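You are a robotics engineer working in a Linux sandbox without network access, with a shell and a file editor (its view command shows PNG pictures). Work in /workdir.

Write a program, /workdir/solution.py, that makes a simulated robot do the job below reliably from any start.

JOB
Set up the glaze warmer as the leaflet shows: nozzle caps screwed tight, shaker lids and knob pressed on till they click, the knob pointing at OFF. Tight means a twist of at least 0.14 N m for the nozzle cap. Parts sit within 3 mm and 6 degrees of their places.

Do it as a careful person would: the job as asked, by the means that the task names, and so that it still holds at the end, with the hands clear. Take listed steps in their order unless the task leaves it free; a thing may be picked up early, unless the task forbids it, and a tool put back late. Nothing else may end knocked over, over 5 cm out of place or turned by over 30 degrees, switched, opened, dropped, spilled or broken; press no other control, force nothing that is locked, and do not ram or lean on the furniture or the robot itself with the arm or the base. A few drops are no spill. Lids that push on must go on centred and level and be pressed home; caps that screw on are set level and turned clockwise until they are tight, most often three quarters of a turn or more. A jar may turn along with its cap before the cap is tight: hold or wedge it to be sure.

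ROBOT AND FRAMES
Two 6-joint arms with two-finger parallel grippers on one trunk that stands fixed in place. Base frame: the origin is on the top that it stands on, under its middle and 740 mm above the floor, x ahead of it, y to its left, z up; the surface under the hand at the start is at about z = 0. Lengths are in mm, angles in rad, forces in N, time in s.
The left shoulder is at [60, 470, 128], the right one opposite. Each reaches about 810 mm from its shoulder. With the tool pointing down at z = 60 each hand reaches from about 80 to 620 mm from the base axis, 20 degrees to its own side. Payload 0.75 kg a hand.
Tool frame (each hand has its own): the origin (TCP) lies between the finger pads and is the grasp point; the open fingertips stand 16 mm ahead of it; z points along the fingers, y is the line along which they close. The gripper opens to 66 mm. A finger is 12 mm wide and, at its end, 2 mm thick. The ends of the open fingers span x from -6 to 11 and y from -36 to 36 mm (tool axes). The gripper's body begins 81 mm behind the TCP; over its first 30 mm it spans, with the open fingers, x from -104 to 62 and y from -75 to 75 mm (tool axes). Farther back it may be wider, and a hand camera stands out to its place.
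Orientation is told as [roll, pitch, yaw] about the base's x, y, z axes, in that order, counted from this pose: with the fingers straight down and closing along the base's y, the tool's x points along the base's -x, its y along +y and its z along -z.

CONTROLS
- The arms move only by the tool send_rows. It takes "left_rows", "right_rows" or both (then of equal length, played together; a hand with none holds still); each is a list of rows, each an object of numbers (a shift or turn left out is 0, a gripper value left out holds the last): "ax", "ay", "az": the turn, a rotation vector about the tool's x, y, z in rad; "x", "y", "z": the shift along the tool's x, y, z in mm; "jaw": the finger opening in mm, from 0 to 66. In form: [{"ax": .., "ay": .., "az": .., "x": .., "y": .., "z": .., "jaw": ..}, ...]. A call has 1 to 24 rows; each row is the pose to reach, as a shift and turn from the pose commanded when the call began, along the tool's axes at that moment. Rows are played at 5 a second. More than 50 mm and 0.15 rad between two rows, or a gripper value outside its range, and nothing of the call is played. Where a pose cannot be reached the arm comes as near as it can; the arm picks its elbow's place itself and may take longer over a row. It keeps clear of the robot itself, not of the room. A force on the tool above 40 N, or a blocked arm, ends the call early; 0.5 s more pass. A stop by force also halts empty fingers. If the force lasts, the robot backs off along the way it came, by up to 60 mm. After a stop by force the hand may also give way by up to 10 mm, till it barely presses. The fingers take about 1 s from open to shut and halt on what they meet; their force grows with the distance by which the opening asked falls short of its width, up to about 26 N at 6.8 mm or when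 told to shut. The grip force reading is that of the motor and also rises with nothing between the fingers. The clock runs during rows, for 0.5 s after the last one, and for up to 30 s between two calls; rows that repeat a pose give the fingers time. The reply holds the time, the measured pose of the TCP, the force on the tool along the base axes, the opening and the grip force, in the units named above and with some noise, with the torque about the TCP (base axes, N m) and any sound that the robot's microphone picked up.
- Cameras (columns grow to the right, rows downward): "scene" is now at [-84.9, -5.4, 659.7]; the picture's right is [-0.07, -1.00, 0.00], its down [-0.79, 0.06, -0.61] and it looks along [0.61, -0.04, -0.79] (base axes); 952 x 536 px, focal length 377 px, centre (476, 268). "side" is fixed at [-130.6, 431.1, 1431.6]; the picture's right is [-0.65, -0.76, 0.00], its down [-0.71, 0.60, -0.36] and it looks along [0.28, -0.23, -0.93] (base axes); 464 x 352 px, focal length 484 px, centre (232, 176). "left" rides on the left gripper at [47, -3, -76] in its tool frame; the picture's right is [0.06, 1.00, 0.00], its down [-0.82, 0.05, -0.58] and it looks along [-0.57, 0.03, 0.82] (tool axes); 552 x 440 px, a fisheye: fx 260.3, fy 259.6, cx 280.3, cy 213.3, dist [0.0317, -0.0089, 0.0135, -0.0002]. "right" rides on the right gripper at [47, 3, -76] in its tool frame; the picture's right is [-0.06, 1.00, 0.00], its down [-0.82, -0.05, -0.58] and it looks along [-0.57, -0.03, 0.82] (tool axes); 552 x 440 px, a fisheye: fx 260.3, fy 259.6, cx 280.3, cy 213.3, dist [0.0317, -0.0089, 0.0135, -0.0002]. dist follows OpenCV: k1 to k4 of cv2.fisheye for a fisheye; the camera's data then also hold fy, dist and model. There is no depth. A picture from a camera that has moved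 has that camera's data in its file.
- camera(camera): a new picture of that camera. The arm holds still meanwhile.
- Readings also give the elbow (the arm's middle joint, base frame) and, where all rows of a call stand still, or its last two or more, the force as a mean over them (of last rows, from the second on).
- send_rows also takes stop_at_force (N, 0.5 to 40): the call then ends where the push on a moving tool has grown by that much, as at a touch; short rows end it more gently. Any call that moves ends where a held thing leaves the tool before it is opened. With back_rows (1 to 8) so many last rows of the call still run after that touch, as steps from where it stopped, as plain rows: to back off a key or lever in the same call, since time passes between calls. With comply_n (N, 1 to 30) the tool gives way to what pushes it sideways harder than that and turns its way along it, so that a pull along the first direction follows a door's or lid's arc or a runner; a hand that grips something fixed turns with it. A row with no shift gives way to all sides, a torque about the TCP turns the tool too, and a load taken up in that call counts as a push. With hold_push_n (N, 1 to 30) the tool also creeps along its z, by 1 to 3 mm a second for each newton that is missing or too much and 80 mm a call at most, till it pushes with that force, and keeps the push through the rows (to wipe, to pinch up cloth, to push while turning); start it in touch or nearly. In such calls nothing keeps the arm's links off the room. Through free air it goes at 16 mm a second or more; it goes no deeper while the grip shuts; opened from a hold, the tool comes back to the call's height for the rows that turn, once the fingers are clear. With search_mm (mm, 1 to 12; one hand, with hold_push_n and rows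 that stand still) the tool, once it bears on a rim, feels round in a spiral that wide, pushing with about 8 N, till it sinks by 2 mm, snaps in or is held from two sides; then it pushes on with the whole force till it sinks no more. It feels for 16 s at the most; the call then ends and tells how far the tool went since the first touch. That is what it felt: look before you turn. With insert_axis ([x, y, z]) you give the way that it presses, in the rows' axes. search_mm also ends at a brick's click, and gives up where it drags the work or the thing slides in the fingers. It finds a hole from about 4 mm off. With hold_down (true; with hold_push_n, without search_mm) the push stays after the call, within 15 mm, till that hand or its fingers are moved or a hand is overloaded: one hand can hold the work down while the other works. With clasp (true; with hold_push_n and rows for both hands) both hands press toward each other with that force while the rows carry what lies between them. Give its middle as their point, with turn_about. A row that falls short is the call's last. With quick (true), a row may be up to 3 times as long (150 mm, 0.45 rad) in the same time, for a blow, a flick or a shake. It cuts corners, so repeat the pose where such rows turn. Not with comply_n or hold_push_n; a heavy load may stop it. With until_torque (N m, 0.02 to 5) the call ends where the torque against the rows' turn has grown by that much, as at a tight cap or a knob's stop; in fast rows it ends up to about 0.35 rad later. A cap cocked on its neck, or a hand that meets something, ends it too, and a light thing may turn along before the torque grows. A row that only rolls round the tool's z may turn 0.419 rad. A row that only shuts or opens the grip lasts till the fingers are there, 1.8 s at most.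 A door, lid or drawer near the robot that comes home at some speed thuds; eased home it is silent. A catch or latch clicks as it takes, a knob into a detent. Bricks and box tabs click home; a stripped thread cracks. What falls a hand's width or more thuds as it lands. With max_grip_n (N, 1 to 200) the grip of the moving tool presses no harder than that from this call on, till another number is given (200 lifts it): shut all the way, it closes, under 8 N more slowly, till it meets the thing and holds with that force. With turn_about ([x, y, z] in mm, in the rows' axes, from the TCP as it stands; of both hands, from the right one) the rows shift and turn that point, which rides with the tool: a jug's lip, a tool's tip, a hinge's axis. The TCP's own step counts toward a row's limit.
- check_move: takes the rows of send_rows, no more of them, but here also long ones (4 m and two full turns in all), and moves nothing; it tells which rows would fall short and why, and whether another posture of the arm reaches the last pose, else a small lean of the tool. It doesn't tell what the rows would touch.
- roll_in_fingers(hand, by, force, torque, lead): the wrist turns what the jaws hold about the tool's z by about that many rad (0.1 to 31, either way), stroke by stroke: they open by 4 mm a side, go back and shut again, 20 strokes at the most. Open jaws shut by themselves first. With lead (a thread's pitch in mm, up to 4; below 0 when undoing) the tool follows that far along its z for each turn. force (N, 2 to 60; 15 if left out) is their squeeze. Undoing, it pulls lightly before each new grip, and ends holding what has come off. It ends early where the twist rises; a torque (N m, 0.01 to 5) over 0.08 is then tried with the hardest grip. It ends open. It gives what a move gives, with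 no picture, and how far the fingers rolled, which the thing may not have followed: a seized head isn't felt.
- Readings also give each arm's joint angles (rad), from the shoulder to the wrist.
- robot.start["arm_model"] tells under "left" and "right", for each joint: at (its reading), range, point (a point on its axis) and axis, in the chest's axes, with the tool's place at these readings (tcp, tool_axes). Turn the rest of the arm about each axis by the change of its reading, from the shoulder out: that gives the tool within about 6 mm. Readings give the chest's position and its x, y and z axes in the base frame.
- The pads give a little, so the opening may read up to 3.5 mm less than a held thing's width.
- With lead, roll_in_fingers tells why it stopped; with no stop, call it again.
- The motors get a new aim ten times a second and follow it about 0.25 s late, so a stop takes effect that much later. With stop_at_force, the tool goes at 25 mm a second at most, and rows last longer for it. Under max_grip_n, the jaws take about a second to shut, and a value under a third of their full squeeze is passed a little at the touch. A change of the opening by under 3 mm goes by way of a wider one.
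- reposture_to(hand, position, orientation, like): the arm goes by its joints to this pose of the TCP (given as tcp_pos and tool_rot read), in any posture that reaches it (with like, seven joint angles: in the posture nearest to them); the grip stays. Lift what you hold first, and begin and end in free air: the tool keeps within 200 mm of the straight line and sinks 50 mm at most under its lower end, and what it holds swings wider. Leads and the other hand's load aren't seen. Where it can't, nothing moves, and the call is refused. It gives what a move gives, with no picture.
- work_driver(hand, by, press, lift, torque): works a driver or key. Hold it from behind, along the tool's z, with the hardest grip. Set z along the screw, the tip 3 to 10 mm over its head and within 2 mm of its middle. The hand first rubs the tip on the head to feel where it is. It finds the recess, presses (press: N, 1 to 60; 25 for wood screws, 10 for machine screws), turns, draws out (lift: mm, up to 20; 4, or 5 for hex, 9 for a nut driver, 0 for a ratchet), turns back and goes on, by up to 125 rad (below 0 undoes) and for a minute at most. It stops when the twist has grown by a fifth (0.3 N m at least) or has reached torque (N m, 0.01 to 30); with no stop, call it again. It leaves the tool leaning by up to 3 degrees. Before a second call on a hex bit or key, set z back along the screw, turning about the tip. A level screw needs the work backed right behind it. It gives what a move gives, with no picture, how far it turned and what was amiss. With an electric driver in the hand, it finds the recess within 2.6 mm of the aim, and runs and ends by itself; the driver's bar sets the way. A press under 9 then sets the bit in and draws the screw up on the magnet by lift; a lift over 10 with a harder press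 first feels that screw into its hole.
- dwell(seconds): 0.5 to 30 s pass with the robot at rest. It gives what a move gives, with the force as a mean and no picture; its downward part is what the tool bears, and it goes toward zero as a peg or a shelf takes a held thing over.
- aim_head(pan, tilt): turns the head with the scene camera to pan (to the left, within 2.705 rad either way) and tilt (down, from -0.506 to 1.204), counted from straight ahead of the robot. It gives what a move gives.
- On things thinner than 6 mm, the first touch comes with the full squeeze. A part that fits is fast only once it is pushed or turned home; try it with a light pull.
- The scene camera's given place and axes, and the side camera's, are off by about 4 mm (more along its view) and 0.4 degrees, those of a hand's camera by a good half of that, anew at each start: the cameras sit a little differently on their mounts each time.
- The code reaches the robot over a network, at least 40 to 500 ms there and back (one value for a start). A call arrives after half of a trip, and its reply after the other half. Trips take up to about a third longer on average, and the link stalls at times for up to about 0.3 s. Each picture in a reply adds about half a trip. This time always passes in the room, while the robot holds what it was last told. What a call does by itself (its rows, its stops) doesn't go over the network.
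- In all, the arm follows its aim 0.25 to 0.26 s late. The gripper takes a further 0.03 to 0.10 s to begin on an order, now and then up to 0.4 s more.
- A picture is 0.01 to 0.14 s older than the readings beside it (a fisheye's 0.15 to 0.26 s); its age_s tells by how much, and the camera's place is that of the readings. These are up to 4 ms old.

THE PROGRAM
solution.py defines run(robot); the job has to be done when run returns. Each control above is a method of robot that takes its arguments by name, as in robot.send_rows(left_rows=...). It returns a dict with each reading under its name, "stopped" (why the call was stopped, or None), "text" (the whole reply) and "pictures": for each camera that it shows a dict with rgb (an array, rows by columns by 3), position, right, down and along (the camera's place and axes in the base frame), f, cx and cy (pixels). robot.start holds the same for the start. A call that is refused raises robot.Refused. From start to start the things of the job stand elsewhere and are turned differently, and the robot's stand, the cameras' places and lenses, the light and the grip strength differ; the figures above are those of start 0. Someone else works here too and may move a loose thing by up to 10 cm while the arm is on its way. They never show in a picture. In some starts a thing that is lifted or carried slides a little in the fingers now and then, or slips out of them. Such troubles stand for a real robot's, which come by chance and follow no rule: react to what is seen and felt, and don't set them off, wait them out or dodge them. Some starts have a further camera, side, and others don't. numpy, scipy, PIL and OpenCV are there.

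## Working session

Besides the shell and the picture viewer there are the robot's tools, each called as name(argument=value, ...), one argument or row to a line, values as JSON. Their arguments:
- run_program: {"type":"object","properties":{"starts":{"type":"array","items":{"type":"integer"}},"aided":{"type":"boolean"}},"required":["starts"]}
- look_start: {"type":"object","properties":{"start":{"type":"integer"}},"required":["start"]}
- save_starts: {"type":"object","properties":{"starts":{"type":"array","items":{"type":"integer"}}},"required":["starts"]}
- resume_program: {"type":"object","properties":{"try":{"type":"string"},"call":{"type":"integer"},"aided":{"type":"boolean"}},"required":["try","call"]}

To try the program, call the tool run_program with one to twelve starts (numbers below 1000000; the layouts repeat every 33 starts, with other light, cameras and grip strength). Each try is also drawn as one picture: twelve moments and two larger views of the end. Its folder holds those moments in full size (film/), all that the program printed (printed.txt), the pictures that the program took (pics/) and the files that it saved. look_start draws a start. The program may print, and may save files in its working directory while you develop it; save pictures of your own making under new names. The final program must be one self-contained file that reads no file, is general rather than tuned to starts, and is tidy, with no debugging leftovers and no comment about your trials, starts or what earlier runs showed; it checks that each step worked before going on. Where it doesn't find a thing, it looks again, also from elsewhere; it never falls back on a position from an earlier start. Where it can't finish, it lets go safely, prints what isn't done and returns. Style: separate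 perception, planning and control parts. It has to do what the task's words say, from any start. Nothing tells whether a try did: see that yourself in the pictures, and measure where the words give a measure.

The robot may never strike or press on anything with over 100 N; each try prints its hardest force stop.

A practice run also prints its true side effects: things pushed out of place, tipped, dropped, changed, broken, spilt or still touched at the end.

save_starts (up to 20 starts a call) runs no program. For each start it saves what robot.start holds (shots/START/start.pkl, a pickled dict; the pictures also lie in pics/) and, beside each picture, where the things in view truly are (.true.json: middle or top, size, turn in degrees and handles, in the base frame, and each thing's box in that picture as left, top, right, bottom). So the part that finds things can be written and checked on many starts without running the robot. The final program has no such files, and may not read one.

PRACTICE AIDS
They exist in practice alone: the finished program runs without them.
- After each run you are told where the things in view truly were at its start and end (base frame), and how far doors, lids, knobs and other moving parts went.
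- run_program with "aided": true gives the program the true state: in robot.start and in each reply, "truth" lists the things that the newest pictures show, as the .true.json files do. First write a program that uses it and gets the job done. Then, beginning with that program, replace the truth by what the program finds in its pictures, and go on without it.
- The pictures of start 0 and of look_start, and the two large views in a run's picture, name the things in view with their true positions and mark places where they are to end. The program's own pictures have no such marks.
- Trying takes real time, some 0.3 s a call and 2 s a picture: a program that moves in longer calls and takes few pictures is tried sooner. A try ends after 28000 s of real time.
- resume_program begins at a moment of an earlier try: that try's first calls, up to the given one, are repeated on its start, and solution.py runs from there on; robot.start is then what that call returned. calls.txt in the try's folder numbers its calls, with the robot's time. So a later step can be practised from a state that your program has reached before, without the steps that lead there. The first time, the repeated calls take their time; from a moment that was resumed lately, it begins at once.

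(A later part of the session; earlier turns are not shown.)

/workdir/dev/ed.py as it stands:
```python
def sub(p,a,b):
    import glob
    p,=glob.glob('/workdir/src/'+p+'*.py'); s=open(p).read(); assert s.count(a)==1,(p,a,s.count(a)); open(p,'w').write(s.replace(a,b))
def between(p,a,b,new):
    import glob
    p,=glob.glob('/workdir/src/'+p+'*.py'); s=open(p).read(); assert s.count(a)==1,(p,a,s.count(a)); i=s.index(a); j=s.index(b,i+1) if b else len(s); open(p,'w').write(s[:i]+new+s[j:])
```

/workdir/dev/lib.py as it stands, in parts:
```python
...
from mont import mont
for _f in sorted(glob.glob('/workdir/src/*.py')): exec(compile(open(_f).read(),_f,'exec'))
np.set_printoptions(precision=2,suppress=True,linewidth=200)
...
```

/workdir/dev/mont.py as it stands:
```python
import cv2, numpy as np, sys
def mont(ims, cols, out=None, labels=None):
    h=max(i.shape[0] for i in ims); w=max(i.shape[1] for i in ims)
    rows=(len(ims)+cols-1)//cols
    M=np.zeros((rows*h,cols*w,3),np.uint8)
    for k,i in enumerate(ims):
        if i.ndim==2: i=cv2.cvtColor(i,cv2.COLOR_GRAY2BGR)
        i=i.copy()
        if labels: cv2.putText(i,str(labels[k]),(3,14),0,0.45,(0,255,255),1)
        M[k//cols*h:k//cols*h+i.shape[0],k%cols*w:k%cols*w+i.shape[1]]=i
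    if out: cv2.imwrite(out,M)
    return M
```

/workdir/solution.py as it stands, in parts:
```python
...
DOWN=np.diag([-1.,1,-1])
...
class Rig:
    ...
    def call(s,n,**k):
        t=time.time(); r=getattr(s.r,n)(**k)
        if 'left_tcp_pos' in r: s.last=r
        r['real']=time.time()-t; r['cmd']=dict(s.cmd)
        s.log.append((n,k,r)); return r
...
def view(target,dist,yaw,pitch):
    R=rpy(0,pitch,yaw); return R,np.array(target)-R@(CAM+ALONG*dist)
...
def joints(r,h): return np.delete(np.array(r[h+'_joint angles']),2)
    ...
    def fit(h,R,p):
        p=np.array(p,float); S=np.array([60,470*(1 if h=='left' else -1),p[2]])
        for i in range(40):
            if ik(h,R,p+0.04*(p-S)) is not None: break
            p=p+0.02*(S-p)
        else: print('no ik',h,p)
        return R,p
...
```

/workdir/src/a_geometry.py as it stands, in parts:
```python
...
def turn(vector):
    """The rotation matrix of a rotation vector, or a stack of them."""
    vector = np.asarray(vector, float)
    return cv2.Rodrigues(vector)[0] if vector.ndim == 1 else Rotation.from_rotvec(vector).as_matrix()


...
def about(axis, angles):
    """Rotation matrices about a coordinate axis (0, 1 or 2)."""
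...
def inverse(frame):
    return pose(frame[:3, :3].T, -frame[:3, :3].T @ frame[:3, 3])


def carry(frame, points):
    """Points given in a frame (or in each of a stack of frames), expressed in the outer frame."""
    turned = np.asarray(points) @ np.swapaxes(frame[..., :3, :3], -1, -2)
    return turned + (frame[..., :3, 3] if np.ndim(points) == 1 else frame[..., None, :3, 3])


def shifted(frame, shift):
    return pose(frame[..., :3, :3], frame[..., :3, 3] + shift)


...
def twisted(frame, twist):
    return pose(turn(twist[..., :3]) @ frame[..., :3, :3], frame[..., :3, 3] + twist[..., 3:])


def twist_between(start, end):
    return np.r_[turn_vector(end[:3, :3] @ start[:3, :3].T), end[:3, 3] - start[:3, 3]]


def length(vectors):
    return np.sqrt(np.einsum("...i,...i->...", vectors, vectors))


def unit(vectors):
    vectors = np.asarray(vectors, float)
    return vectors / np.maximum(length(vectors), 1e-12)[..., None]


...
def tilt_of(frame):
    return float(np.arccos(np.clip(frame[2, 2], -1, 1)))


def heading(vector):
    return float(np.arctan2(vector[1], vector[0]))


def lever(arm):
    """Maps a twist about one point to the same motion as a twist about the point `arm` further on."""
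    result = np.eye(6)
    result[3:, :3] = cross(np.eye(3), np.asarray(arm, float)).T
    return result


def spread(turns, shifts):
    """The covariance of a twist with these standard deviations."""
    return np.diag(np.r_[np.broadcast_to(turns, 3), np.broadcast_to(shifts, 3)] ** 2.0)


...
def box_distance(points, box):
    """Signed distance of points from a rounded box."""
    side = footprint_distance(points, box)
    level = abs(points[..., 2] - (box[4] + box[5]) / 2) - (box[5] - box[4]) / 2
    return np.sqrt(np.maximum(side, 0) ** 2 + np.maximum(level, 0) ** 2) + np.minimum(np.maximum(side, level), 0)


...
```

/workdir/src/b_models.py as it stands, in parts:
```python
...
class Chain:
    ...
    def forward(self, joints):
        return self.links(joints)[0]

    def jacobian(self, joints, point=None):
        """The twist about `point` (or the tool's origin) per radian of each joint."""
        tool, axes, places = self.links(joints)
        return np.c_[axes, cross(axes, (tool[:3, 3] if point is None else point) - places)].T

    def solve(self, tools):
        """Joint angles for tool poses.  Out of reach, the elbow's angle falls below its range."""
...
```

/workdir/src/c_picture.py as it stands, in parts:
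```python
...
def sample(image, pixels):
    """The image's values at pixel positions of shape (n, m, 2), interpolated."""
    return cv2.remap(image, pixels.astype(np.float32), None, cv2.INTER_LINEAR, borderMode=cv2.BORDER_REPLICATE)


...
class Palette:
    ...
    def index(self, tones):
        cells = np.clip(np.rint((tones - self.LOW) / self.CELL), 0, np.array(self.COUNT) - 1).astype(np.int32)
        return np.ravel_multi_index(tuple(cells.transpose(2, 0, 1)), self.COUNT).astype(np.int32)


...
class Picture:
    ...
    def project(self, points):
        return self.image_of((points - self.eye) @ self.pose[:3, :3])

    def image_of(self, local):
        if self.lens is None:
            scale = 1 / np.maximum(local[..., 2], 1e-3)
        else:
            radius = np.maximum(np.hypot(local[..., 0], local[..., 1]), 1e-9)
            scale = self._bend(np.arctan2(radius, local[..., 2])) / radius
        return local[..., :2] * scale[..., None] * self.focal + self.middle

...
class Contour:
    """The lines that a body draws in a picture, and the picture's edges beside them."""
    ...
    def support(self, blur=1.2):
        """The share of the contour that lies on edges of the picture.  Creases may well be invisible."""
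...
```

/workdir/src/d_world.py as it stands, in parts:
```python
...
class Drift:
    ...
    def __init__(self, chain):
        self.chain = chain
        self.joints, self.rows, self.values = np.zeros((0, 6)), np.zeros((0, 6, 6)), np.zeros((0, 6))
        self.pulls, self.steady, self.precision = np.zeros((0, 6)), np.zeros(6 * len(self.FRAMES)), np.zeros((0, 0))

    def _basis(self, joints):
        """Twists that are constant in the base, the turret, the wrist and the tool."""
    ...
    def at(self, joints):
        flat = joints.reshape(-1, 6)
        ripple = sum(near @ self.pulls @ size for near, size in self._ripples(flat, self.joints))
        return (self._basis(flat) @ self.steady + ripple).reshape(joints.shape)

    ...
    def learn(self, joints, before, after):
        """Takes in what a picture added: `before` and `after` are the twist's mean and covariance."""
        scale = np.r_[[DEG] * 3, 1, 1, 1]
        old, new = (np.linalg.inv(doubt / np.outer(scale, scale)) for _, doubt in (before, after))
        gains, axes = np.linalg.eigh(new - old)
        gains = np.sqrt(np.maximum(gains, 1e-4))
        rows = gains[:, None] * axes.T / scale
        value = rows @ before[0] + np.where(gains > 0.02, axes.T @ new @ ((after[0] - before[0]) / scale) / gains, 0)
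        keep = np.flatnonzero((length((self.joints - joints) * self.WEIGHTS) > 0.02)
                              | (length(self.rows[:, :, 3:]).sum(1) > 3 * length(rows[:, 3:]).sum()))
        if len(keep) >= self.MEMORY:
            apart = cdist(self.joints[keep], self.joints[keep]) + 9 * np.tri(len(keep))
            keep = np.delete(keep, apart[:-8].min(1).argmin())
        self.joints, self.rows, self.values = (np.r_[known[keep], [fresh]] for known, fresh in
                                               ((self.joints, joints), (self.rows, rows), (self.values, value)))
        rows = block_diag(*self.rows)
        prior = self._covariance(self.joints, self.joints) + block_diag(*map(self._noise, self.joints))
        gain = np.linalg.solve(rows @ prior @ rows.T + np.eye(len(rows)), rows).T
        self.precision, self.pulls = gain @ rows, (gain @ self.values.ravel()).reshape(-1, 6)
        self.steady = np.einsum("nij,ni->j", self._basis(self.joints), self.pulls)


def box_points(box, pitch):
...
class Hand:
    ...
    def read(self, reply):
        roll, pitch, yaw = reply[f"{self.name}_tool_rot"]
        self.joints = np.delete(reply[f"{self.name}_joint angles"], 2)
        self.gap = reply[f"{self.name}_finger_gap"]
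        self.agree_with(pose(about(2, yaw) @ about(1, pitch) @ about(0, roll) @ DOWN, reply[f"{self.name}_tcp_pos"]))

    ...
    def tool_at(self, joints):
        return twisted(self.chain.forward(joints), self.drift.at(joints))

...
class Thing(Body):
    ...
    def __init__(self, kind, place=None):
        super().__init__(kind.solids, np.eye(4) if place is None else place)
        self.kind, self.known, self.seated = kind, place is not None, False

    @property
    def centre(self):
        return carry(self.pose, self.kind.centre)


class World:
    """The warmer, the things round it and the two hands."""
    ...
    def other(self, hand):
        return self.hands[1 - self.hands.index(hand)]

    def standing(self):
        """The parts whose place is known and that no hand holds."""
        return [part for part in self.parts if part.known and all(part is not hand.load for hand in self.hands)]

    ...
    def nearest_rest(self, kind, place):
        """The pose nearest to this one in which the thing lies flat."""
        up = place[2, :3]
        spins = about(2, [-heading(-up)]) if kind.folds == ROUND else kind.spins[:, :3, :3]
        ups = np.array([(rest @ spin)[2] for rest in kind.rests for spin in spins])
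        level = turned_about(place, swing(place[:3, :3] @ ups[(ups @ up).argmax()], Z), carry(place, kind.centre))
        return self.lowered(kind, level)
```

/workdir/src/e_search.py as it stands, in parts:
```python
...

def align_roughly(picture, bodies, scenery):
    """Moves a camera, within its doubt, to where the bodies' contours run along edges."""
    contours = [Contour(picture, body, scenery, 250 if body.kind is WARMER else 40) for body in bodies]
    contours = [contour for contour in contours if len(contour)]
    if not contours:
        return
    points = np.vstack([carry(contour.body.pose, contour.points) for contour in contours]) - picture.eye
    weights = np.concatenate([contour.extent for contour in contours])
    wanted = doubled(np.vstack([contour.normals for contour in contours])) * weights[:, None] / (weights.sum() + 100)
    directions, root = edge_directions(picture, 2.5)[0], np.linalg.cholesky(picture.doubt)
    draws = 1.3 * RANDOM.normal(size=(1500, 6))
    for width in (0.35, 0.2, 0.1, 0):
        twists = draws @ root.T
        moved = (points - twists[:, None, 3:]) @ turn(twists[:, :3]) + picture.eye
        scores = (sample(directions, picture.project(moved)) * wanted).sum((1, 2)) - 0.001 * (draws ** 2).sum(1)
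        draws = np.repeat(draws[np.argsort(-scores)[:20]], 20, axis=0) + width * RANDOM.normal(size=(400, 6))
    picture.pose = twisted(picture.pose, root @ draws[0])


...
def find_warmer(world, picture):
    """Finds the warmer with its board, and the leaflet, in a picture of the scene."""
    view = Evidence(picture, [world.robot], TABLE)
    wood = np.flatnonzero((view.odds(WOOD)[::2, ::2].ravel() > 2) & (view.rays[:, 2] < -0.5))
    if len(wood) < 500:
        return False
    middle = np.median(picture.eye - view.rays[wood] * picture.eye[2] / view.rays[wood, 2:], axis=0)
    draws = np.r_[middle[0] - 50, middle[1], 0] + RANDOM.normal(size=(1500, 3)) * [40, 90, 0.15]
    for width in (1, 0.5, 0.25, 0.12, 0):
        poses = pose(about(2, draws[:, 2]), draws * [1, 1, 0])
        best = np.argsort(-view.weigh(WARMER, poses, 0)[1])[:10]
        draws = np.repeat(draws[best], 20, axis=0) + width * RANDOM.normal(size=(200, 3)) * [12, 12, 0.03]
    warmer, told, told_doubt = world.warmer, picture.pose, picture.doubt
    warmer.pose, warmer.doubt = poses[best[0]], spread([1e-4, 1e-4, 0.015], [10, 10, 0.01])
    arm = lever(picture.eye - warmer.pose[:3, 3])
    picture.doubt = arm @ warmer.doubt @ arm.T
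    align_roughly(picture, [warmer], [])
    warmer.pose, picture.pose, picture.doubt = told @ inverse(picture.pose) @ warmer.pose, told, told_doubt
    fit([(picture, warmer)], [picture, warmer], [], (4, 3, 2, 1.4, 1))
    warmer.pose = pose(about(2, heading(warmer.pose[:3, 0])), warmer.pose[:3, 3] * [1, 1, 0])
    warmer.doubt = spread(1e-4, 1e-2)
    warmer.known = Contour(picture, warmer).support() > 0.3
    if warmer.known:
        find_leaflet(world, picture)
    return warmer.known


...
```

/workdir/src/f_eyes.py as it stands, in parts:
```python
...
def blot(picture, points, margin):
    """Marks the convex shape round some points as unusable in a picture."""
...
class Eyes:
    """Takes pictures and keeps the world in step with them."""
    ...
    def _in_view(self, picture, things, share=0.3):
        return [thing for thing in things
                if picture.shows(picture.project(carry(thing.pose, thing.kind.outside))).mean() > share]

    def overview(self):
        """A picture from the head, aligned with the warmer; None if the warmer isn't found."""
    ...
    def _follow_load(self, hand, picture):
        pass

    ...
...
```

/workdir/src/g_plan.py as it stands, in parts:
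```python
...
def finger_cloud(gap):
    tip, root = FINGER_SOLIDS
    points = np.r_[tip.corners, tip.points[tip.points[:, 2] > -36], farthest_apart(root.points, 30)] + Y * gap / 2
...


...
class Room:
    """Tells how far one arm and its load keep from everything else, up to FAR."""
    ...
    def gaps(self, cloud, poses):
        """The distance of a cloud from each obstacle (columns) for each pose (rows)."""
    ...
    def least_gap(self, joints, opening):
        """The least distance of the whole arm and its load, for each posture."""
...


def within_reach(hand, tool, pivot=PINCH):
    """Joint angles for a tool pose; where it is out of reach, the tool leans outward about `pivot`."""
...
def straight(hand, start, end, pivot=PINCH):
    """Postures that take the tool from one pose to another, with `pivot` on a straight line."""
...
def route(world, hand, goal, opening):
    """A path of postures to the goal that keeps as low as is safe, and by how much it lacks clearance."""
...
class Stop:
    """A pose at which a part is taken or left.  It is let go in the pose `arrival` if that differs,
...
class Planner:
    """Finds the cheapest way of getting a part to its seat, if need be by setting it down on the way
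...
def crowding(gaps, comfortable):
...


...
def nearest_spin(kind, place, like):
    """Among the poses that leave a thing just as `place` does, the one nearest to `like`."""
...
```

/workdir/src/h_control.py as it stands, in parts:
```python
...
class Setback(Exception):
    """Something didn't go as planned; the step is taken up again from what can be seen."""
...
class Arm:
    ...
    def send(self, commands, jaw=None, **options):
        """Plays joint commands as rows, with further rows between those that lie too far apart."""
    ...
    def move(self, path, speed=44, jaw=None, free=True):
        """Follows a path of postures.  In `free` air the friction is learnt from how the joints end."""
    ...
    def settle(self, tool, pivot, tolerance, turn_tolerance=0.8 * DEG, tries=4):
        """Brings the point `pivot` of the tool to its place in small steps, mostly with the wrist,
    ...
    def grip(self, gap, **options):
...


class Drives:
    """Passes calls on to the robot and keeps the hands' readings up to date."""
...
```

```bash
cd /workdir && wc -l src/*
cat src/f_eyes.py | sed -n '60,140p'
```

```text
  289 src/a_geometry.py
   54 src/b_colours.py
  205 src/b_models.py
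  234 src/c_picture.py
  180 src/d_world.py
  346 src/e_search.py
  132 src/f_eyes.py
  261 src/g_plan.py
  142 src/h_control.py
 1843 total
        edges = pixels + steps[11:-3][rise.argmax(-1)][..., None] * outward
        outward *= (rise.max(-1) > 15)[..., None]
        error = least_squares(lambda guess: np.r_[((traced(guess) - edges) * outward).sum(-1).ravel(), 0.7 * guess],
                              error, loss="soft_l1", f_scale=0.7, max_nfev=15).x
    hand.mount = twisted(hand.told_mount, error * deviations)


class Eyes:
    """Takes pictures and keeps the world in step with them."""

    def __init__(self, robot, world):
        self.robot, self.world = robot, world

    def _take(self, camera):
        return Picture(self.robot.camera(camera=camera)["pictures"][camera])

    def _in_view(self, picture, things, share=0.3):
        return [thing for thing in things
                if picture.shows(picture.project(carry(thing.pose, thing.kind.outside))).mean() > share]

    def overview(self):
        """A picture from the head, aligned with the warmer; None if the warmer isn't found."""
        world, picture = self.world, self._take("scene")
        for hand in world.hands:
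            blot_arm(picture, hand, own=False)
        if world.warmer.known:
            fit([(picture, world.warmer)], [picture], world.scenery(), (4, 2.5, 1.5, 1))
        elif not find_warmer(world, picture):
            return None
        return picture

    def look(self, hand, focus=(), calibrate=False):
        """A picture from a hand.  It corrects the hand's pose, its load's, and those of the `focus` things."""
        picture = self._take(hand.name)
        hand.agree_with(picture.pose @ inverse(hand.told_mount))
        if calibrate:
            calibrate_mount(hand, [(picture, hand.gap)])
        picture.pose = hand.tool @ hand.mount
        for arm in self.world.hands:
            blot_arm(picture, arm, own=arm is hand)
        if hand.load:
            self._follow_load(hand, picture)
        self._follow_hand(hand, picture, list(focus))
        return picture

    def _follow_load(self, hand, picture):
        pass

    def _follow_hand(self, hand, picture, focus):
        world, tool, told = self.world, hand.tool, picture.pose
        before = hand.drift.at(hand.joints), 2 * hand.drift.doubt(hand.joints) + spread(0.15 * DEG, 0.7)
        arm = lever(picture.eye - tool[:3, 3])
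        picture.doubt = arm @ before[1] @ arm.T
        scenery = world.scenery()
        marks = sorted(self._in_view(picture, world.standing()), key=lambda part: length(part.centre - picture.eye))
        marks = [part for part in marks if part in focus] + [part for part in marks if part not in focus][:5]
        blur = picture.focal[0] * np.sqrt(np.trace(picture.doubt[:3, :3]) / 3 + np.trace(picture.doubt[3:, 3:]) / 3 / 150 ** 2)
        if blur > 3.5:
            align_roughly(picture, [world.warmer, *marks], scenery)
        fit([(picture, thing) for thing in (world.warmer, *marks)], [picture, *marks], scenery, (3.5, 2, 1.3, 1),
            means={picture: told})
        back = np.linalg.inv(arm)
        after = twist_between(hand.chain.forward(hand.joints), picture.pose @ inverse(hand.mount)), back @ picture.doubt @ back.T
        hand.drift.learn(hand.joints, before, after)

    def search(self, pictures, parts, near=(0, 0, 0), within=np.inf):
        """Looks for missing parts in pictures: the large and plain ones first, and ever less strictly."""
        world = self.world
        bodies = world.scenery() + [Body([TABLE_TOP], world.warmer.pose)]
        search = Search(world, [Evidence(picture, bodies) for picture in pictures])
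        for standard, group in itertools.product(STANDARDS, SEARCH_ORDER):
            search.find([part for part in parts if part.kind in group], standard, near, within)
        return search
```

```bash
cd /workdir && python3 - <<'E'
exec(open('dev/ed.py').read())
between('f_','    def _follow_load','    def search','''    def _follow_load(self, hand, picture):
        """Fits the load where it was in the fingers and where it may have slid, and keeps the better."""
        tool, load = hand.tool, hand.load
        load.pose = expected = tool @ hand.hold
        axes = block_diag(tool[:3, :3], tool[:3, :3])
        to_load, to_eye = (lever(point - carry(tool, PINCH)) @ axes for point in (expected[:3, 3], picture.eye))
        slid = best_twist(picture, [load], [], to_eye @ spread([3 * DEG, 10 * DEG, 3 * DEG], [4, 1, 5]) @ to_eye.T)
        results = []
        for start in (expected, picture.pose @ inverse(twisted(picture.pose, slid)) @ expected):
            load.pose, load.doubt = start, to_load @ spread([2 * DEG, 3 * DEG, 1.5 * DEG], [2, 0.7, 2]) @ to_load.T
            fit([(picture, load)], [load], [], (4, 2.5, 1.5, 1))
            results.append((Contour(picture, load).support(1.5) - 0.03 * len(results), load.pose))
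        load.support, load.pose = max(results, key=lambda result: result[0])
        #D note('   load', np.array([r[0] for r in results]), twist_between(hand.hold, inverse(tool) @ load.pose)/UN, 'sd', np.sqrt(np.diag(load.doubt))/UN)
        hand.hold = inverse(tool) @ load.pose
        for box in load.kind.bounds:
            points = np.vstack([solid.points for solid in load.solids])
            blot(picture, carry(load.pose, points[box_distance(points, box) < 0.5]), 3)

    def _follow_hand(self, hand, picture, focus):
        """Fits the camera to the warmer and the nearest parts; a part that isn't there is missed."""
        world, told, scenery = self.world, picture.pose, self.world.scenery()
        before = hand.drift.at(hand.joints), 2 * hand.drift.doubt(hand.joints) + spread(0.1 * DEG, 0.5)
        arm = lever(picture.eye - hand.tool[:3, 3])
        doubt = arm @ before[1] @ arm.T
        marks = sorted(self._in_view(picture, world.standing(), 0.15),
                       key=lambda part: (part not in focus, length(part.centre - picture.eye)))[:7]
        priors = {part: (part.pose, part.doubt + (spread(0.1 * DEG, 0.12) if part.seated else spread([0, 0, DEG], [1, 1, 0])))
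                  for part in marks}
        start = twisted(told, best_twist(picture, [world.warmer, *marks], scenery, doubt + spread(0, 1)))
        while True:
            picture.pose, picture.doubt = start, doubt
            fit([(picture, thing) for thing in (world.warmer, *marks)], [picture, *self._reset(marks, priors)],
                scenery, (3.5, 2, 1.3, 1), means={picture: told})
            for part in (world.warmer, *marks):
                part.support = self._support(picture, part, scenery)
            absent = [part for part in marks if part.support < 0.33]
            #D note('   look', hand.name[0], twist_between(told, picture.pose)/UN, 'sd', np.sqrt(np.diag(picture.doubt))/UN, ' '.join(f'{p.kind.name[:4]}{p.support:.2f}' for p in (world.warmer, *marks)))
            if not absent:
                break
            marks = [part for part in marks if part not in self._reset(absent, priors)]
        back = np.linalg.inv(arm)
        after = twist_between(hand.chain.forward(hand.joints), picture.pose @ inverse(hand.mount)), back @ picture.doubt @ back.T
        if not world.warmer.support < 0.4:
            hand.drift.learn(hand.joints, before, after)
        return [part for part in self._in_view(picture, priors, 0.6) if part not in marks] \\
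            + [part for part in focus if part not in marks]

    @staticmethod
    def _reset(parts, priors):
        for part in parts:
            part.pose, part.doubt = priors[part]
        return parts

    @staticmethod
    def _support(picture, thing, scenery):
        """The share of a thing's contour that lies on edges; NaN if too little of it is in view."""
        contour = Contour(picture, thing, scenery)
        return contour.support(1.5) if contour.extent.sum() > (400 if thing.kind is WARMER else 60) else np.nan

''')
sub('f_','''        self._follow_hand(hand, picture, list(focus))
''','''        for part in dict.fromkeys(self._follow_hand(hand, picture, list(focus))):
            if not part.seated:
                part.known = False
                self.search([picture], [part], part.centre, 130)
                #D note('   MISSED', part.kind.name, 'refound' if part.known else 'lost', part.centre)
''')
sub('e_','''def align_roughly(picture, bodies, scenery):
    """Moves a camera, within its doubt, to where the bodies' contours run along edges."""''','''def best_twist(picture, bodies, scenery, doubt):
    """The twist of a camera, within `doubt`, after which the bodies' contours best run along edges."""''')
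sub('e_',"250 if body.kind is WARMER else 40)","150 if body.kind is WARMER else 20 + 100 // len(bodies))")
sub('e_',"    if not contours:\n        return\n","    if not contours:\n        return np.zeros(6)\n")
sub('e_',"cholesky(picture.doubt)","cholesky(doubt)")
sub('e_',"size=(1500, 6))","size=(1000, 6)) * RANDOM.choice([0.4, 1], (1000, 1))")
sub('e_','''        moved = (points - twists[:, None, 3:]) @ turn(twists[:, :3]) + picture.eye
        scores = (sample(directions, picture.project(moved))''','''        moved = np.float32(points - twists[:, None, 3:]) @ np.float32(turn(twists[:, :3]) @ picture.pose[:3, :3])
        scores = (sample(directions, picture.image_of(moved))''')
sub('e_',"[:20]], 20, axis=0) + width * RANDOM.normal(size=(400, 6))","[:15]], 15, axis=0) + width * RANDOM.normal(size=(225, 6))")
sub('e_',"    picture.pose = twisted(picture.pose, root @ draws[0])","    return root @ draws[0]")
between('e_','    warmer, told, told_doubt','    fit([(picture, warmer)]','''    warmer = world.warmer
    warmer.pose, warmer.doubt = poses[best[0]], spread([1e-4, 1e-4, 0.015], [10, 10, 0.01])
    arm = lever(picture.eye - warmer.pose[:3, 3])
    twist = best_twist(picture, [warmer], [], arm @ warmer.doubt @ arm.T)
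    warmer.pose = picture.pose @ inverse(twisted(picture.pose, twist)) @ warmer.pose
''')
sub('d_',"        self.kind, self.known, self.seated = kind, place is not None, False\n","        self.kind, self.known, self.seated, self.support = kind, place is not None, False, np.nan\n")
sub('d_','''        return (self._basis(flat) @ self.steady + ripple).reshape''','''        nearness = np.exp(-0.5 * cdist(flat, self.joints[-1:], "sqeuclidean") / 0.4 ** 2).sum(1, keepdims=True)
        return (self._basis(flat) @ self.steady + ripple + nearness * self.latest).reshape''')
sub('d_','''self._basis(self.joints), self.pulls)
''','''self._basis(self.joints), self.pulls)
        self.latest = self.latest + after[0] - self.at(joints)
''')
sub('d_','''np.zeros((0, 0))
''','''np.zeros((0, 0))
        self.latest = np.zeros(6)
''')
E
cat > src/i_job.py <<'E'


# ======================================================================================
# The job
# ======================================================================================

PARKED = np.array([0.0, -0.45, 1.55, 0.0, 1.75, 0.0])


@dataclass(eq=False)
class Seat:
    """Where a part belongs: at `offset` in its host's frame, which it enters `depth` higher up."""
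    label: str
    kind: Kind
    host: Thing
    offset: np.ndarray
    depth: float
    part: Thing = None

    @property
    def pose(self):
        entry = self.host.pose @ shifted(self.offset, self.depth * Z)
        return pose(about(2, heading(entry[:3, 0])), entry[:3, 3] - self.depth * Z)

    def miss(self, place):
        """The twist that takes a part from this pose into the seat."""
        return twist_between(place, nearest_spin(self.kind, self.pose, place))


def seats_of(world):
    """The seats in the leaflet's order."""
    part = {thing.kind: thing for thing in world.parts}
    warmer, plate = world.warmer, part[PLATE]
    return [
        Seat("water insert", INSERT, warmer, pose(about(2, -np.pi / 2), (42, 0, 34)), 56),
        Seat("well plate", PLATE, part[INSERT], pose(position=(0, 0, 55)), 8),
        Seat("thermometer", THERMOMETER, plate, pose(position=(89, 0, -39)), 42),
        *[Seat(kind.name, kind, plate, pose(position=(x, 0, -52)), 55) for kind, x in zip(BOTTLES, (-75, -15, 45))],
        *[Seat(f"cap of the {kind.name}", CAP, part[kind], pose(position=(0, 0, 106)), 12) for kind in BOTTLES],
        *[Seat(kind.name, kind, warmer, pose(position=(-53, y, DECK_TOP)), 11.5) for kind, y in zip(SHAKERS, (98, 38, -22))],
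        *[Seat(f"lid of the {kind.name}", LID, part[kind], pose(position=(0, 0, 52)), 8) for kind in SHAKERS],
        Seat("heat knob", KNOB, warmer, pose(about(2, np.pi), (-44, -92, 45)), 10)]


class Job:
    def __init__(self, robot):
        self.world = World(robot.start)
        self.eyes, self.drives = Eyes(robot, self.world), Drives(robot, self.world)
        self.seats = seats_of(self.world)

    # ---- getting about

    def travel(self, hand, joints, jaw=None):
        path, lack = route(self.world, hand, joints, max(hand.gap, jaw or 0))
        #D note(' route', hand.name, 'lack %.1f' % lack, 'top %.0f' % hand.chain.forward(path)[:, 2, 3].max())
        self.drives.arms[hand].move(path, jaw=jaw)

    def slide(self, hand, tool, **options):
        return self.drives.arms[hand].move(straight(hand, hand.tool, tool)[1:], **options)

    def park(self, hand):
        if abs(hand.joints - PARKED).max() > 0.1:
            self.travel(hand, PARKED, FULL_GAP)

    def viewpoint(self, hand, target, distance, lean=0.3):
        """The posture in which a hand's camera has the target well above the fingertips."""
        rotation = about(2, heading(target - hand.chain.shoulder)) @ about(1, -lean) @ DOWN
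        sight = hand.mount[:3, 3] + distance * unit([-0.2, 0, 1])
        return within_reach(hand, pose(rotation, target - rotation @ sight), sight)

    def survey(self):
        world = self.world
        for hand, arm in self.drives.arms.items():
            arm.move([np.r_[hand.joints[0], PARKED[1:5], hand.joints[5]], PARKED], jaw=FULL_GAP)
        self.drives.call("aim_head", pan=0.0, tilt=1.02)
        pictures = [self.eyes.overview()]
        for hand in world.hands:
            side = -hand.chain.sense
            targets = [carry(world.warmer.pose, point) for point in ((-60, 140 * side, 0), (140, 170 * side, 0), (170, 400 * side, 0))]
            for target in targets + [np.array([210, 380 * side, 0])]:
                self.drives.arms[hand].move([self.viewpoint(hand, target, 330)])
                pictures.append(self.eyes.look(hand, calibrate=target is targets[0]))
            self.drives.arms[hand].move([PARKED])
        self.eyes.search(pictures, world.parts)
        #D for p in world.parts: note('found', p.kind.name, p.known, p.centre, '%.0f' % (tilt_of(p.pose)/DEG))

    # ---- taking and leaving parts

    def take(self, part, transfer):
        hand, arm, planned = transfer.hand, self.drives.arms[transfer.hand], part.pose
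        room = Room(self.world, hand, without=[part])
        openings = [min(transfer.width + extra, FULL_GAP) for extra in (22, 16, 12, 9)]
        opening = min(openings, key=lambda gap: crowding(np.maximum(room.gaps(
            finger_cloud(round(gap)), (planned @ transfer.grip)[None]), 0.5), 8).sum() - 0.1 * gap)
        self.park(self.world.other(hand))
        self.travel(hand, within_reach(hand, planned @ transfer.grip @ pose(position=(0, 0, -65))), opening)
        for short in (6, 0):
            self.eyes.look(hand, [part])
            change = twist_between(planned, nearest_spin(part.kind, part.pose, planned))
            if not part.known or length(change[:3]) > 20 * DEG or length(change[3:]) > 15:
                raise Setback(f"the {part.kind.name} is no longer where it was")
            part.pose = twisted(planned, change)
            self.slide(hand, part.pose @ transfer.grip @ pose(position=(0, 0, -short)), speed=20)
        arm.settle(part.pose @ transfer.grip, PINCH, 1.0, 1.5 * DEG, tries=2)
        #D note(' close', twist_between(np.eye(4), inverse(hand.tool) @ part.pose @ transfer.grip)/UN)
        arm.grip(0)
        #D note(' gap', hand.gap, transfer.width)
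        if abs(hand.gap + 1.5 - transfer.width) > 4:
            raise Setback(f"the fingers missed the {part.kind.name}")
        hand.load, hand.hold, part.seated = part, inverse(transfer.grip), False
        self.slide(hand, shifted(hand.tool, 18 * Z), speed=15)
        self.watch_load(hand)

    def watch_load(self, hand, focus=()):
        self.eyes.look(hand, focus)
        if hand.load.support < 0.3:
            raise Setback(f"the {hand.load.kind.name} is no longer in the fingers")

    def bring(self, transfer, height):
        """Carries the load to some height above where it is to be left, and returns that pose."""
        hand, stop = transfer.hand, transfer.stop
        place = nearest_spin(hand.load.kind, stop.pose if stop.arrival is None else stop.arrival, transfer.release @ hand.hold)
        self.travel(hand, within_reach(hand, shifted(place, height * Z) @ inverse(hand.hold), hand.hold[:3, 3]))
        return place

    def let_go(self, hand, place):
        """Opens the fingers, draws them back, and expects the load at `place`."""
        part = hand.load
        self.drives.arms[hand].grip(min(hand.gap + 11, FULL_GAP))
        hand.load, part.pose = None, place
        self.slide(hand, hand.tool @ pose(position=(0, 0, -55)), speed=20)

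    def set_down(self, transfer):
        hand, part = transfer.hand, transfer.hand.load
        place = self.bring(transfer, 15)
        self.watch_load(hand)
        self.slide(hand, shifted(place, -1.5 * Z) @ inverse(hand.hold), speed=8, free=False)
        self.let_go(hand, self.world.nearest_rest(part.kind, hand.tool @ hand.hold))
        part.doubt = spread([0.1 * DEG, 0.1 * DEG, 3 * DEG], [3, 3, 0.15])
        self.eyes.look(hand, [part])

    def aim(self, hand, seat, like, height, offset):
        """Holds the load still `height` above the seat, shifted by `offset`, by what the camera sees."""
        for attempt in range(5):
            self.watch_load(hand, [seat.host] if seat.host.seated else [])
            target = shifted(nearest_spin(seat.kind, seat.pose, like), offset + height * Z)
            miss = twist_between(hand.tool @ hand.hold, target)
            #D note(' aim', miss/UN)
            if length(miss[3:5]) < 0.45 and abs(miss[5]) < 1.5 and length(miss[:3]) * seat.kind.radius < 0.8:
                return
            tool = target @ inverse(hand.hold)
            if length(miss[3:]) > 4:
                self.slide(hand, tool, speed=10)
            self.drives.arms[hand].settle(tool, hand.hold[:3, 3], [0.3, 0.3, 1.0], 0.45 / seat.kind.radius)

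    def mount(self, seat, transfer):
        hand, part = transfer.hand, transfer.hand.load
        like = self.bring(transfer, seat.depth + (38 if seat.kind is PLATE else 18))
        for attempt in range(7):
            self.aim(hand, seat, like, seat.depth + 3, about(2, 2.4 * attempt)[0] * 0.6 * np.sqrt(attempt))
            target = shifted(hand.tool, -9 * Z)
            self.slide(hand, target, speed=4, free=False)
            #D note(' peck', twist_between(target, hand.tool)/UN, 'miss', seat.miss(hand.tool @ hand.hold)/UN)
            #D self.watch_load(hand); note(' seen', seat.miss(hand.tool @ hand.hold)/UN)
            if hand.tool[2, 3] - target[2, 3] < 3 or seat.kind.squat:
                break
            self.slide(hand, shifted(target, 9 * Z), speed=8, free=False)
        else:
            raise Setback(f"the {part.kind.name} doesn't go in")
        self.slide(hand, shifted(hand.tool, (seat.miss(hand.tool @ hand.hold)[5] - 2) * Z), speed=8, free=False)
        #D self.watch_load(hand); note(' down', seat.miss(hand.tool @ hand.hold)/UN)
        #D experiment(self, hand, seat)
        self.let_go(hand, seat.pose)
        part.seated, part.doubt = True, spread(1.5 * DEG, 1.5)
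        self.eyes.look(hand, [part])
        #D note(' SEATED', seat.label, seat.miss(part.pose)/UN)
        seat.part = part

    def fill(self, seat):
        while seat.part is None:
            parts = [part for part in self.world.parts if part.kind is seat.kind and not part.seated]
            if not any(part.known for part in parts):
                for hand in self.world.hands:
                    self.park(hand)
                self.eyes.search([self.eyes.overview()], parts)
            part = max(parts, key=lambda part: (part.known, part.centre[1]))
            if not part.known:
                raise Setback(f"the {part.kind.name} isn't to be seen")
            goal = Stop(seat.pose, depth=seat.depth, strictness=30 if seat.kind is CAP else 1 if seat.kind is THERMOMETER else 4)
            transfer = Planner(self.world, part).transfer(goal)
            if transfer is None:
                raise Setback(f"no way to bring the {part.kind.name}")
            #D note('PLAN', seat.label, transfer.hand.name, 'final' if transfer.stop is goal else transfer.stop.pose[:3, 3], 'cost %.1f' % transfer.cost, 'lean %.0f %.0f' % (180-tilt_of(part.pose @ transfer.grip)/DEG, 180-tilt_of(transfer.release)/DEG), part.centre)
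            self.take(part, transfer)
            if transfer.stop is goal:
                self.mount(seat, transfer)
            else:
                self.set_down(transfer)

    def recover(self):
        for hand in self.world.hands:
            if hand.load:
                hand.load.known = False
                self.let_go(hand, hand.tool @ hand.hold)

    def run(self):
        self.survey()
        for seat in self.seats:
            #D if not wanted(seat): continue
            for _ in range(3):
                try:
                    self.fill(seat)
                    break
                except Setback as setback:
                    print(setback)
                    self.recover()
        for hand in self.world.hands:
            self.park(hand)


def run(robot):
    Job(robot).run()
E
cat > dev/hook.py <<'E'

# ---------------- development hook
import pickle,time,traceback,builtins,os
cv2.setNumThreads(1)
np.set_printoptions(precision=1,suppress=True,linewidth=250,floatmode='fixed')
UN=np.r_[DEG,DEG,DEG,1,1,1]
class DEV: log=[]; snaps=[]; clock=0; t0=time.time(); out=None; truth={}; start=None; n=0; npic=0; wait=0; job=None
def note(*a):
    if DEV.out: builtins.print(f'{DEV.n} {DEV.clock:.0f}',*a,file=DEV.out,flush=True)
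def print(*a): note('PRINT',*a); builtins.print(*a)
class Proxy:
    def __init__(s,r): s.r=r; s.start=r.start; s.Refused=r.Refused
    def __getattr__(s,n):
        def f(**k):
            t=time.time(); r=getattr(s.r,n)(**k); DEV.wait+=time.time()-t; DEV.n+=1; DEV.clock=r.get('clock',DEV.clock); DEV.npic+=bool(r['pictures'])
            DEV.log.append((n,k,{**r,'pictures':{c:{a:b for a,b in d.items() if a!='rgb'} for c,d in r['pictures'].items()}})); DEV.last=r
            extra=[l for l in r['text'].split('\n') if l and not l.startswith(('clock','left_','right_','chest','head pan','taken','left joints allow','right joints allow'))]
            if extra: note('TEXT',n,' | '.join(extra))
            return r
        return f
def true_of(part):
    W=DEV.job.world; c=[t for t in DEV.last.get('truth',[]) if t['name'].split()[-1]==part.kind.name.split()[-1]]
    if not c or DEV.origin is None: return ''
    me=carry(inverse(W.warmer.pose),part.centre); t=min(c,key=lambda t:length(me+DEV.origin-t['centre']))
    return f"{part.kind.name} true {np.subtract(t['centre'],DEV.origin)} tilt {t['tilt']} yaw {t['yaw']} est-true {me+DEV.origin-t['centre']} tilt {tilt_of(part.pose)/DEG:.1f}"
_look=Eyes.look
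def look(s,hand,focus=(),**k):
    p=_look(s,hand,focus,**k); W=s.world
    if hand.load: hand.load.pose=hand.tool@hand.hold
    for x in ([hand.load] if hand.load else focus): note('   pic',DEV.npic,true_of(x))
    DEV.snaps.append(dict(n=DEV.n,npic=DEV.npic,cam=hand.name,pose=p.pose,doubt=p.doubt,joints=hand.joints,gap=hand.gap,mount=hand.mount,warmer=W.warmer.pose,leaflet=W.leaflet.pose,load=W.parts.index(hand.load) if hand.load else None,focus=[W.parts.index(x) for x in focus],parts=[(x.pose,x.known,x.seated) for x in W.parts]))
    return p
Eyes.look=look
def run(robot):
    DEV.out=open('notes.txt','w'); DEV.start=STARTS.get(tuple(robot.start['left_tcp_pos']))
    pl=[t['centre'] for t in robot.start.get('truth',[]) if t['name']=='well plate']; DEV.origin=np.array([pl[0][0]-45,pl[0][1]-285,0]) if pl else None
    DEV.log.append(('start',{},{**robot.start,'pictures':{c:{a:b for a,b in d.items() if a!='rgb'} for c,d in robot.start['pictures'].items()}}))
    try: DEV.job=Job(Proxy(robot)); DEV.job.run()
    except Exception: print(traceback.format_exc()[-900:])
    finally:
        pickle.dump((DEV.log,DEV.snaps),open('log.pkl','wb')); print(f'real {time.time()-DEV.t0:.0f} waiting {DEV.wait:.0f} calls {DEV.n} pics {DEV.npic} clock {DEV.clock}')
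E
cat > dev/make.py <<'E'
import glob,re,sys,pickle,json,os
s=''.join(open(f).read() for f in sorted(glob.glob('/workdir/src/*.py')))
if sys.argv[1:]:
    if not os.path.exists('/workdir/dev/starts.txt'): open('/workdir/dev/starts.txt','w').write(repr({tuple(pickle.load(open(f'/workdir/shots/{k}/start.pkl','rb'))['left_tcp_pos']):k for k in range(40)}))
    s=s.replace('#D ','')+'\nSTARTS='+open('/workdir/dev/starts.txt').read()+open('/workdir/dev/hook.py').read()+open('/workdir/dev/exp.py').read()
else: s=re.sub(r'(?m)^ *#D .*\n','',s)
open('/workdir/solution.py','w').write(s); compile(s,'solution.py','exec'); print(len(s.split('\n')),'lines')
E
cat > dev/exp.py <<'E'
def wanted(seat):
    back=seat.kind in (INSERT,PLATE,THERMOMETER) or 'pandan' in seat.label
    return back if DEV.start in (8,13) else seat.kind in (*SHAKERS[1:],KNOB) or seat.label in('lid of the yellow shaker','lid of the blue shaker')
def experiment(job,hand,seat):
    arm=job.drives.arms[hand]; h=hand.name
    def st(tag,r): note(' EXP',tag,'miss',seat.miss(hand.tool@hand.hold)/UN,'F',r[h+'_force'],'T',r[h+'_torque'],'lead',(arm.command-hand.joints)*1e3,'gap',hand.gap,r[h+'_gripper_force'])
    if seat.kind in (LID,KNOB):
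        J=hand.chain.jacobian(hand.joints); d=np.linalg.solve(J,np.r_[0,0,0,0,0,-1.])
        for i in range(6):
            r=arm.send([arm.command+4*d]*2); st('press%d'%i,r)
            if 'click' in r['text'] or r['stopped']: break
        job.watch_load(hand); st('after',r)
        arm.send([hand.joints+arm.friction.state[:,0]]*2)
    if seat.kind is CAP:
        for i in range(3):
            r=job.drives.call('roll_in_fingers',hand=h,by=7,force=20,torque=0.2,lead=3); st('roll',r); job.watch_load(hand) if 0 else None
            if r['stopped'] or 'tight' in r['text'] or 'twist' in r['text']: break
_sv=Job.survey
def survey(s):
    _sv(s)
    for hand,arm in s.drives.arms.items():
        T=hand.chain.forward(arm.command); q=hand.joints; c=DEV.clock
        try:
            s.drives.call('reposture_to',hand=hand.name,position=T[:3,3].tolist(),orientation=Rotation.from_matrix(T[:3,:3]@DOWN).as_euler('xyz').tolist(),like=np.insert(arm.command,2,0).tolist())
            note('REPOSTURE',DEV.clock-c,(hand.joints-q)*1e3,(arm.command-hand.joints)*1e3)
        except Exception as e: note('REPOSTURE',e)
Job.survey=survey
E
python3 dev/make.py dev
cat > dev/t.py <<'E'
src=open('/workdir/dev/det.py').read().split("    o=''\n    for p in W.parts")[0]; sys_argv=1
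import sys; sys.argv=['x','33']; exec(src)
for h in W.hands: h.joints=PARKED.copy(); print(h.chain.forward(PARKED)[:3,3],h.chain.forward(np.r_[0,TUCKED,0])[:3,3])
J=Job.__new__(Job); J.world=W
for hand in W.hands:
    side=-hand.chain.sense
    for t in [carry(W.warmer.pose, point) for point in ((-60, 140 * side, 0), (140, 170 * side, 0), (170, 400 * side, 0))]+[np.array([210,380*side,0])]:
        q=J.viewpoint(hand,t,330); print(q,hand.tool_at(q)[:3,3],Room(W,hand).least_gap(q[None],66))
for seat in seats_of(W):
    part=max([p for p in W.parts if p.kind is seat.kind and not p.seated],key=lambda p:p.centre[1])
    for i in range(4):
        t=time.time(); goal=Stop(seat.pose,depth=seat.depth,strictness=30 if seat.kind is CAP else 1 if seat.kind is THERMOMETER else 4); T=Planner(W,part).transfer(goal); t1=time.time()
        if T is None: print(seat.label,'NONE'); break
        h=T.hand; h.joints=within_reach(h,shifted(part.pose@T.grip,18*Z)); h.load=part; h.hold=inverse(T.grip); path,lack=route(W,h,within_reach(h,shifted(T.release,(T.stop.depth+18)*Z)),T.width); h.load=None; h.joints=PARKED.copy()
        print(seat.label,T.hand.name,'final' if T.stop is goal else T.stop.pose[:3,3],'cost %.1f'%T.cost,'lean %.0f %.0f'%(180-tilt_of(part.pose@T.grip)/DEG,180-tilt_of(T.release)/DEG),'t %.1f %.1f'%(t1-t,time.time()-t1),'lack %.0f top %.0f'%(lack,h.chain.forward(path)[:,2,3].max()))
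        part.pose=T.stop.pose
        if T.stop is goal: break
    part.pose=seat.pose; part.seated=True
E
OMP_NUM_THREADS=1 python3 dev/t.py | grep -v '|'
```

```text
2181 lines
33 [276.87  26.13] 0.16 [0.93 0.88 0.81 0.84 0.85 0.94 0.95] t 2.3 29.0
[308.02 469.9  368.9 ] [220.8 469.9 316.8]
[ 308.02 -470.1   368.9 ] [ 220.8 -470.1  316.8]
[ 1.07 -0.57  2.1   0.02  1.3  -0.07] [176.3  247.46 233.15] [25.]
[ 0.64 -0.2   1.81  0.01  1.24 -0.05] [345.27 253.06 233.15] [25.]
[ 0.1  -0.4   1.98  0.    1.26 -0.05] [355.64 438.29 233.15] [25.]
[ 0.38 -1.16  2.31  0.05  1.69 -0.18] [132.9  428.07 233.15] [25.]
[ 1.14 -0.39  1.98  0.01  1.25  0.  ] [ 184.37 -198.29  232.08] [25.]
[ 0.74 -0.08  1.69  0.    1.24  0.02] [ 353.31 -207.35  232.08] [25.]
[ 0.23 -0.36  1.96  0.01  1.24  0.01] [ 361.26 -399.06  232.08] [25.]
[ 0.44 -1.15  2.32  0.04  1.67 -0.08] [ 134.58 -429.92  232.08] [25.]
water insert left final cost 0.1 lean 0 0 t 0.1 0.2 lack -3 top 260
well plate NONE
thermometer right final cost 4.3 lean 42 45 t 0.1 0.3 lack -3 top 214
chocolate bottle left final cost 0.0 lean 0 0 t 0.1 0.2 lack -3 top 238
strawberry bottle left final cost 1.7 lean 0 0 t 0.1 0.2 lack -1 top 285
pandan bottle right final cost 0.0 lean 0 0 t 0.1 0.2 lack -2 top 284
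cap of the chocolate bottle right [110. -80.   0.] cost 12.9 lean 0 0 t 1.7 0.2 lack -3 top 154
cap of the chocolate bottle left final cost 1.3 lean 0 0 t 0.2 0.2 lack -1 top 196
cap of the strawberry bottle right final cost 4.6 lean 7 7 t 0.1 0.2 lack -2 top 203
cap of the pandan bottle right [ 350. -340.   12.] cost 17.0 lean 42 47 t 17.4 0.2 lack -3 top 69
cap of the pandan bottle right final cost 1.3 lean 0 0 t 0.2 0.2 lack -1 top 197
red shaker right final cost 9.4 lean 60 30 t 0.1 0.3 lack -3 top 311
yellow shaker right final cost 9.9 lean 45 45 t 0.1 0.3 lack -2 top 301
blue shaker right final cost 0.9 lean 0 0 t 0.1 0.5 lack -3 top 320
lid of the red shaker right final cost 4.5 lean 15 15 t 0.2 0.4 lack -3 top 245
lid of the yellow shaker right final cost 2.0 lean 0 0 t 0.1 0.4 lack -3 top 242
lid of the blue shaker right final cost 1.8 lean 0 0 t 0.1 0.2 lack -3 top 192
heat knob right final cost 0.3 lean 0 0 t 0.1 0.2 lack -3 top 196
```

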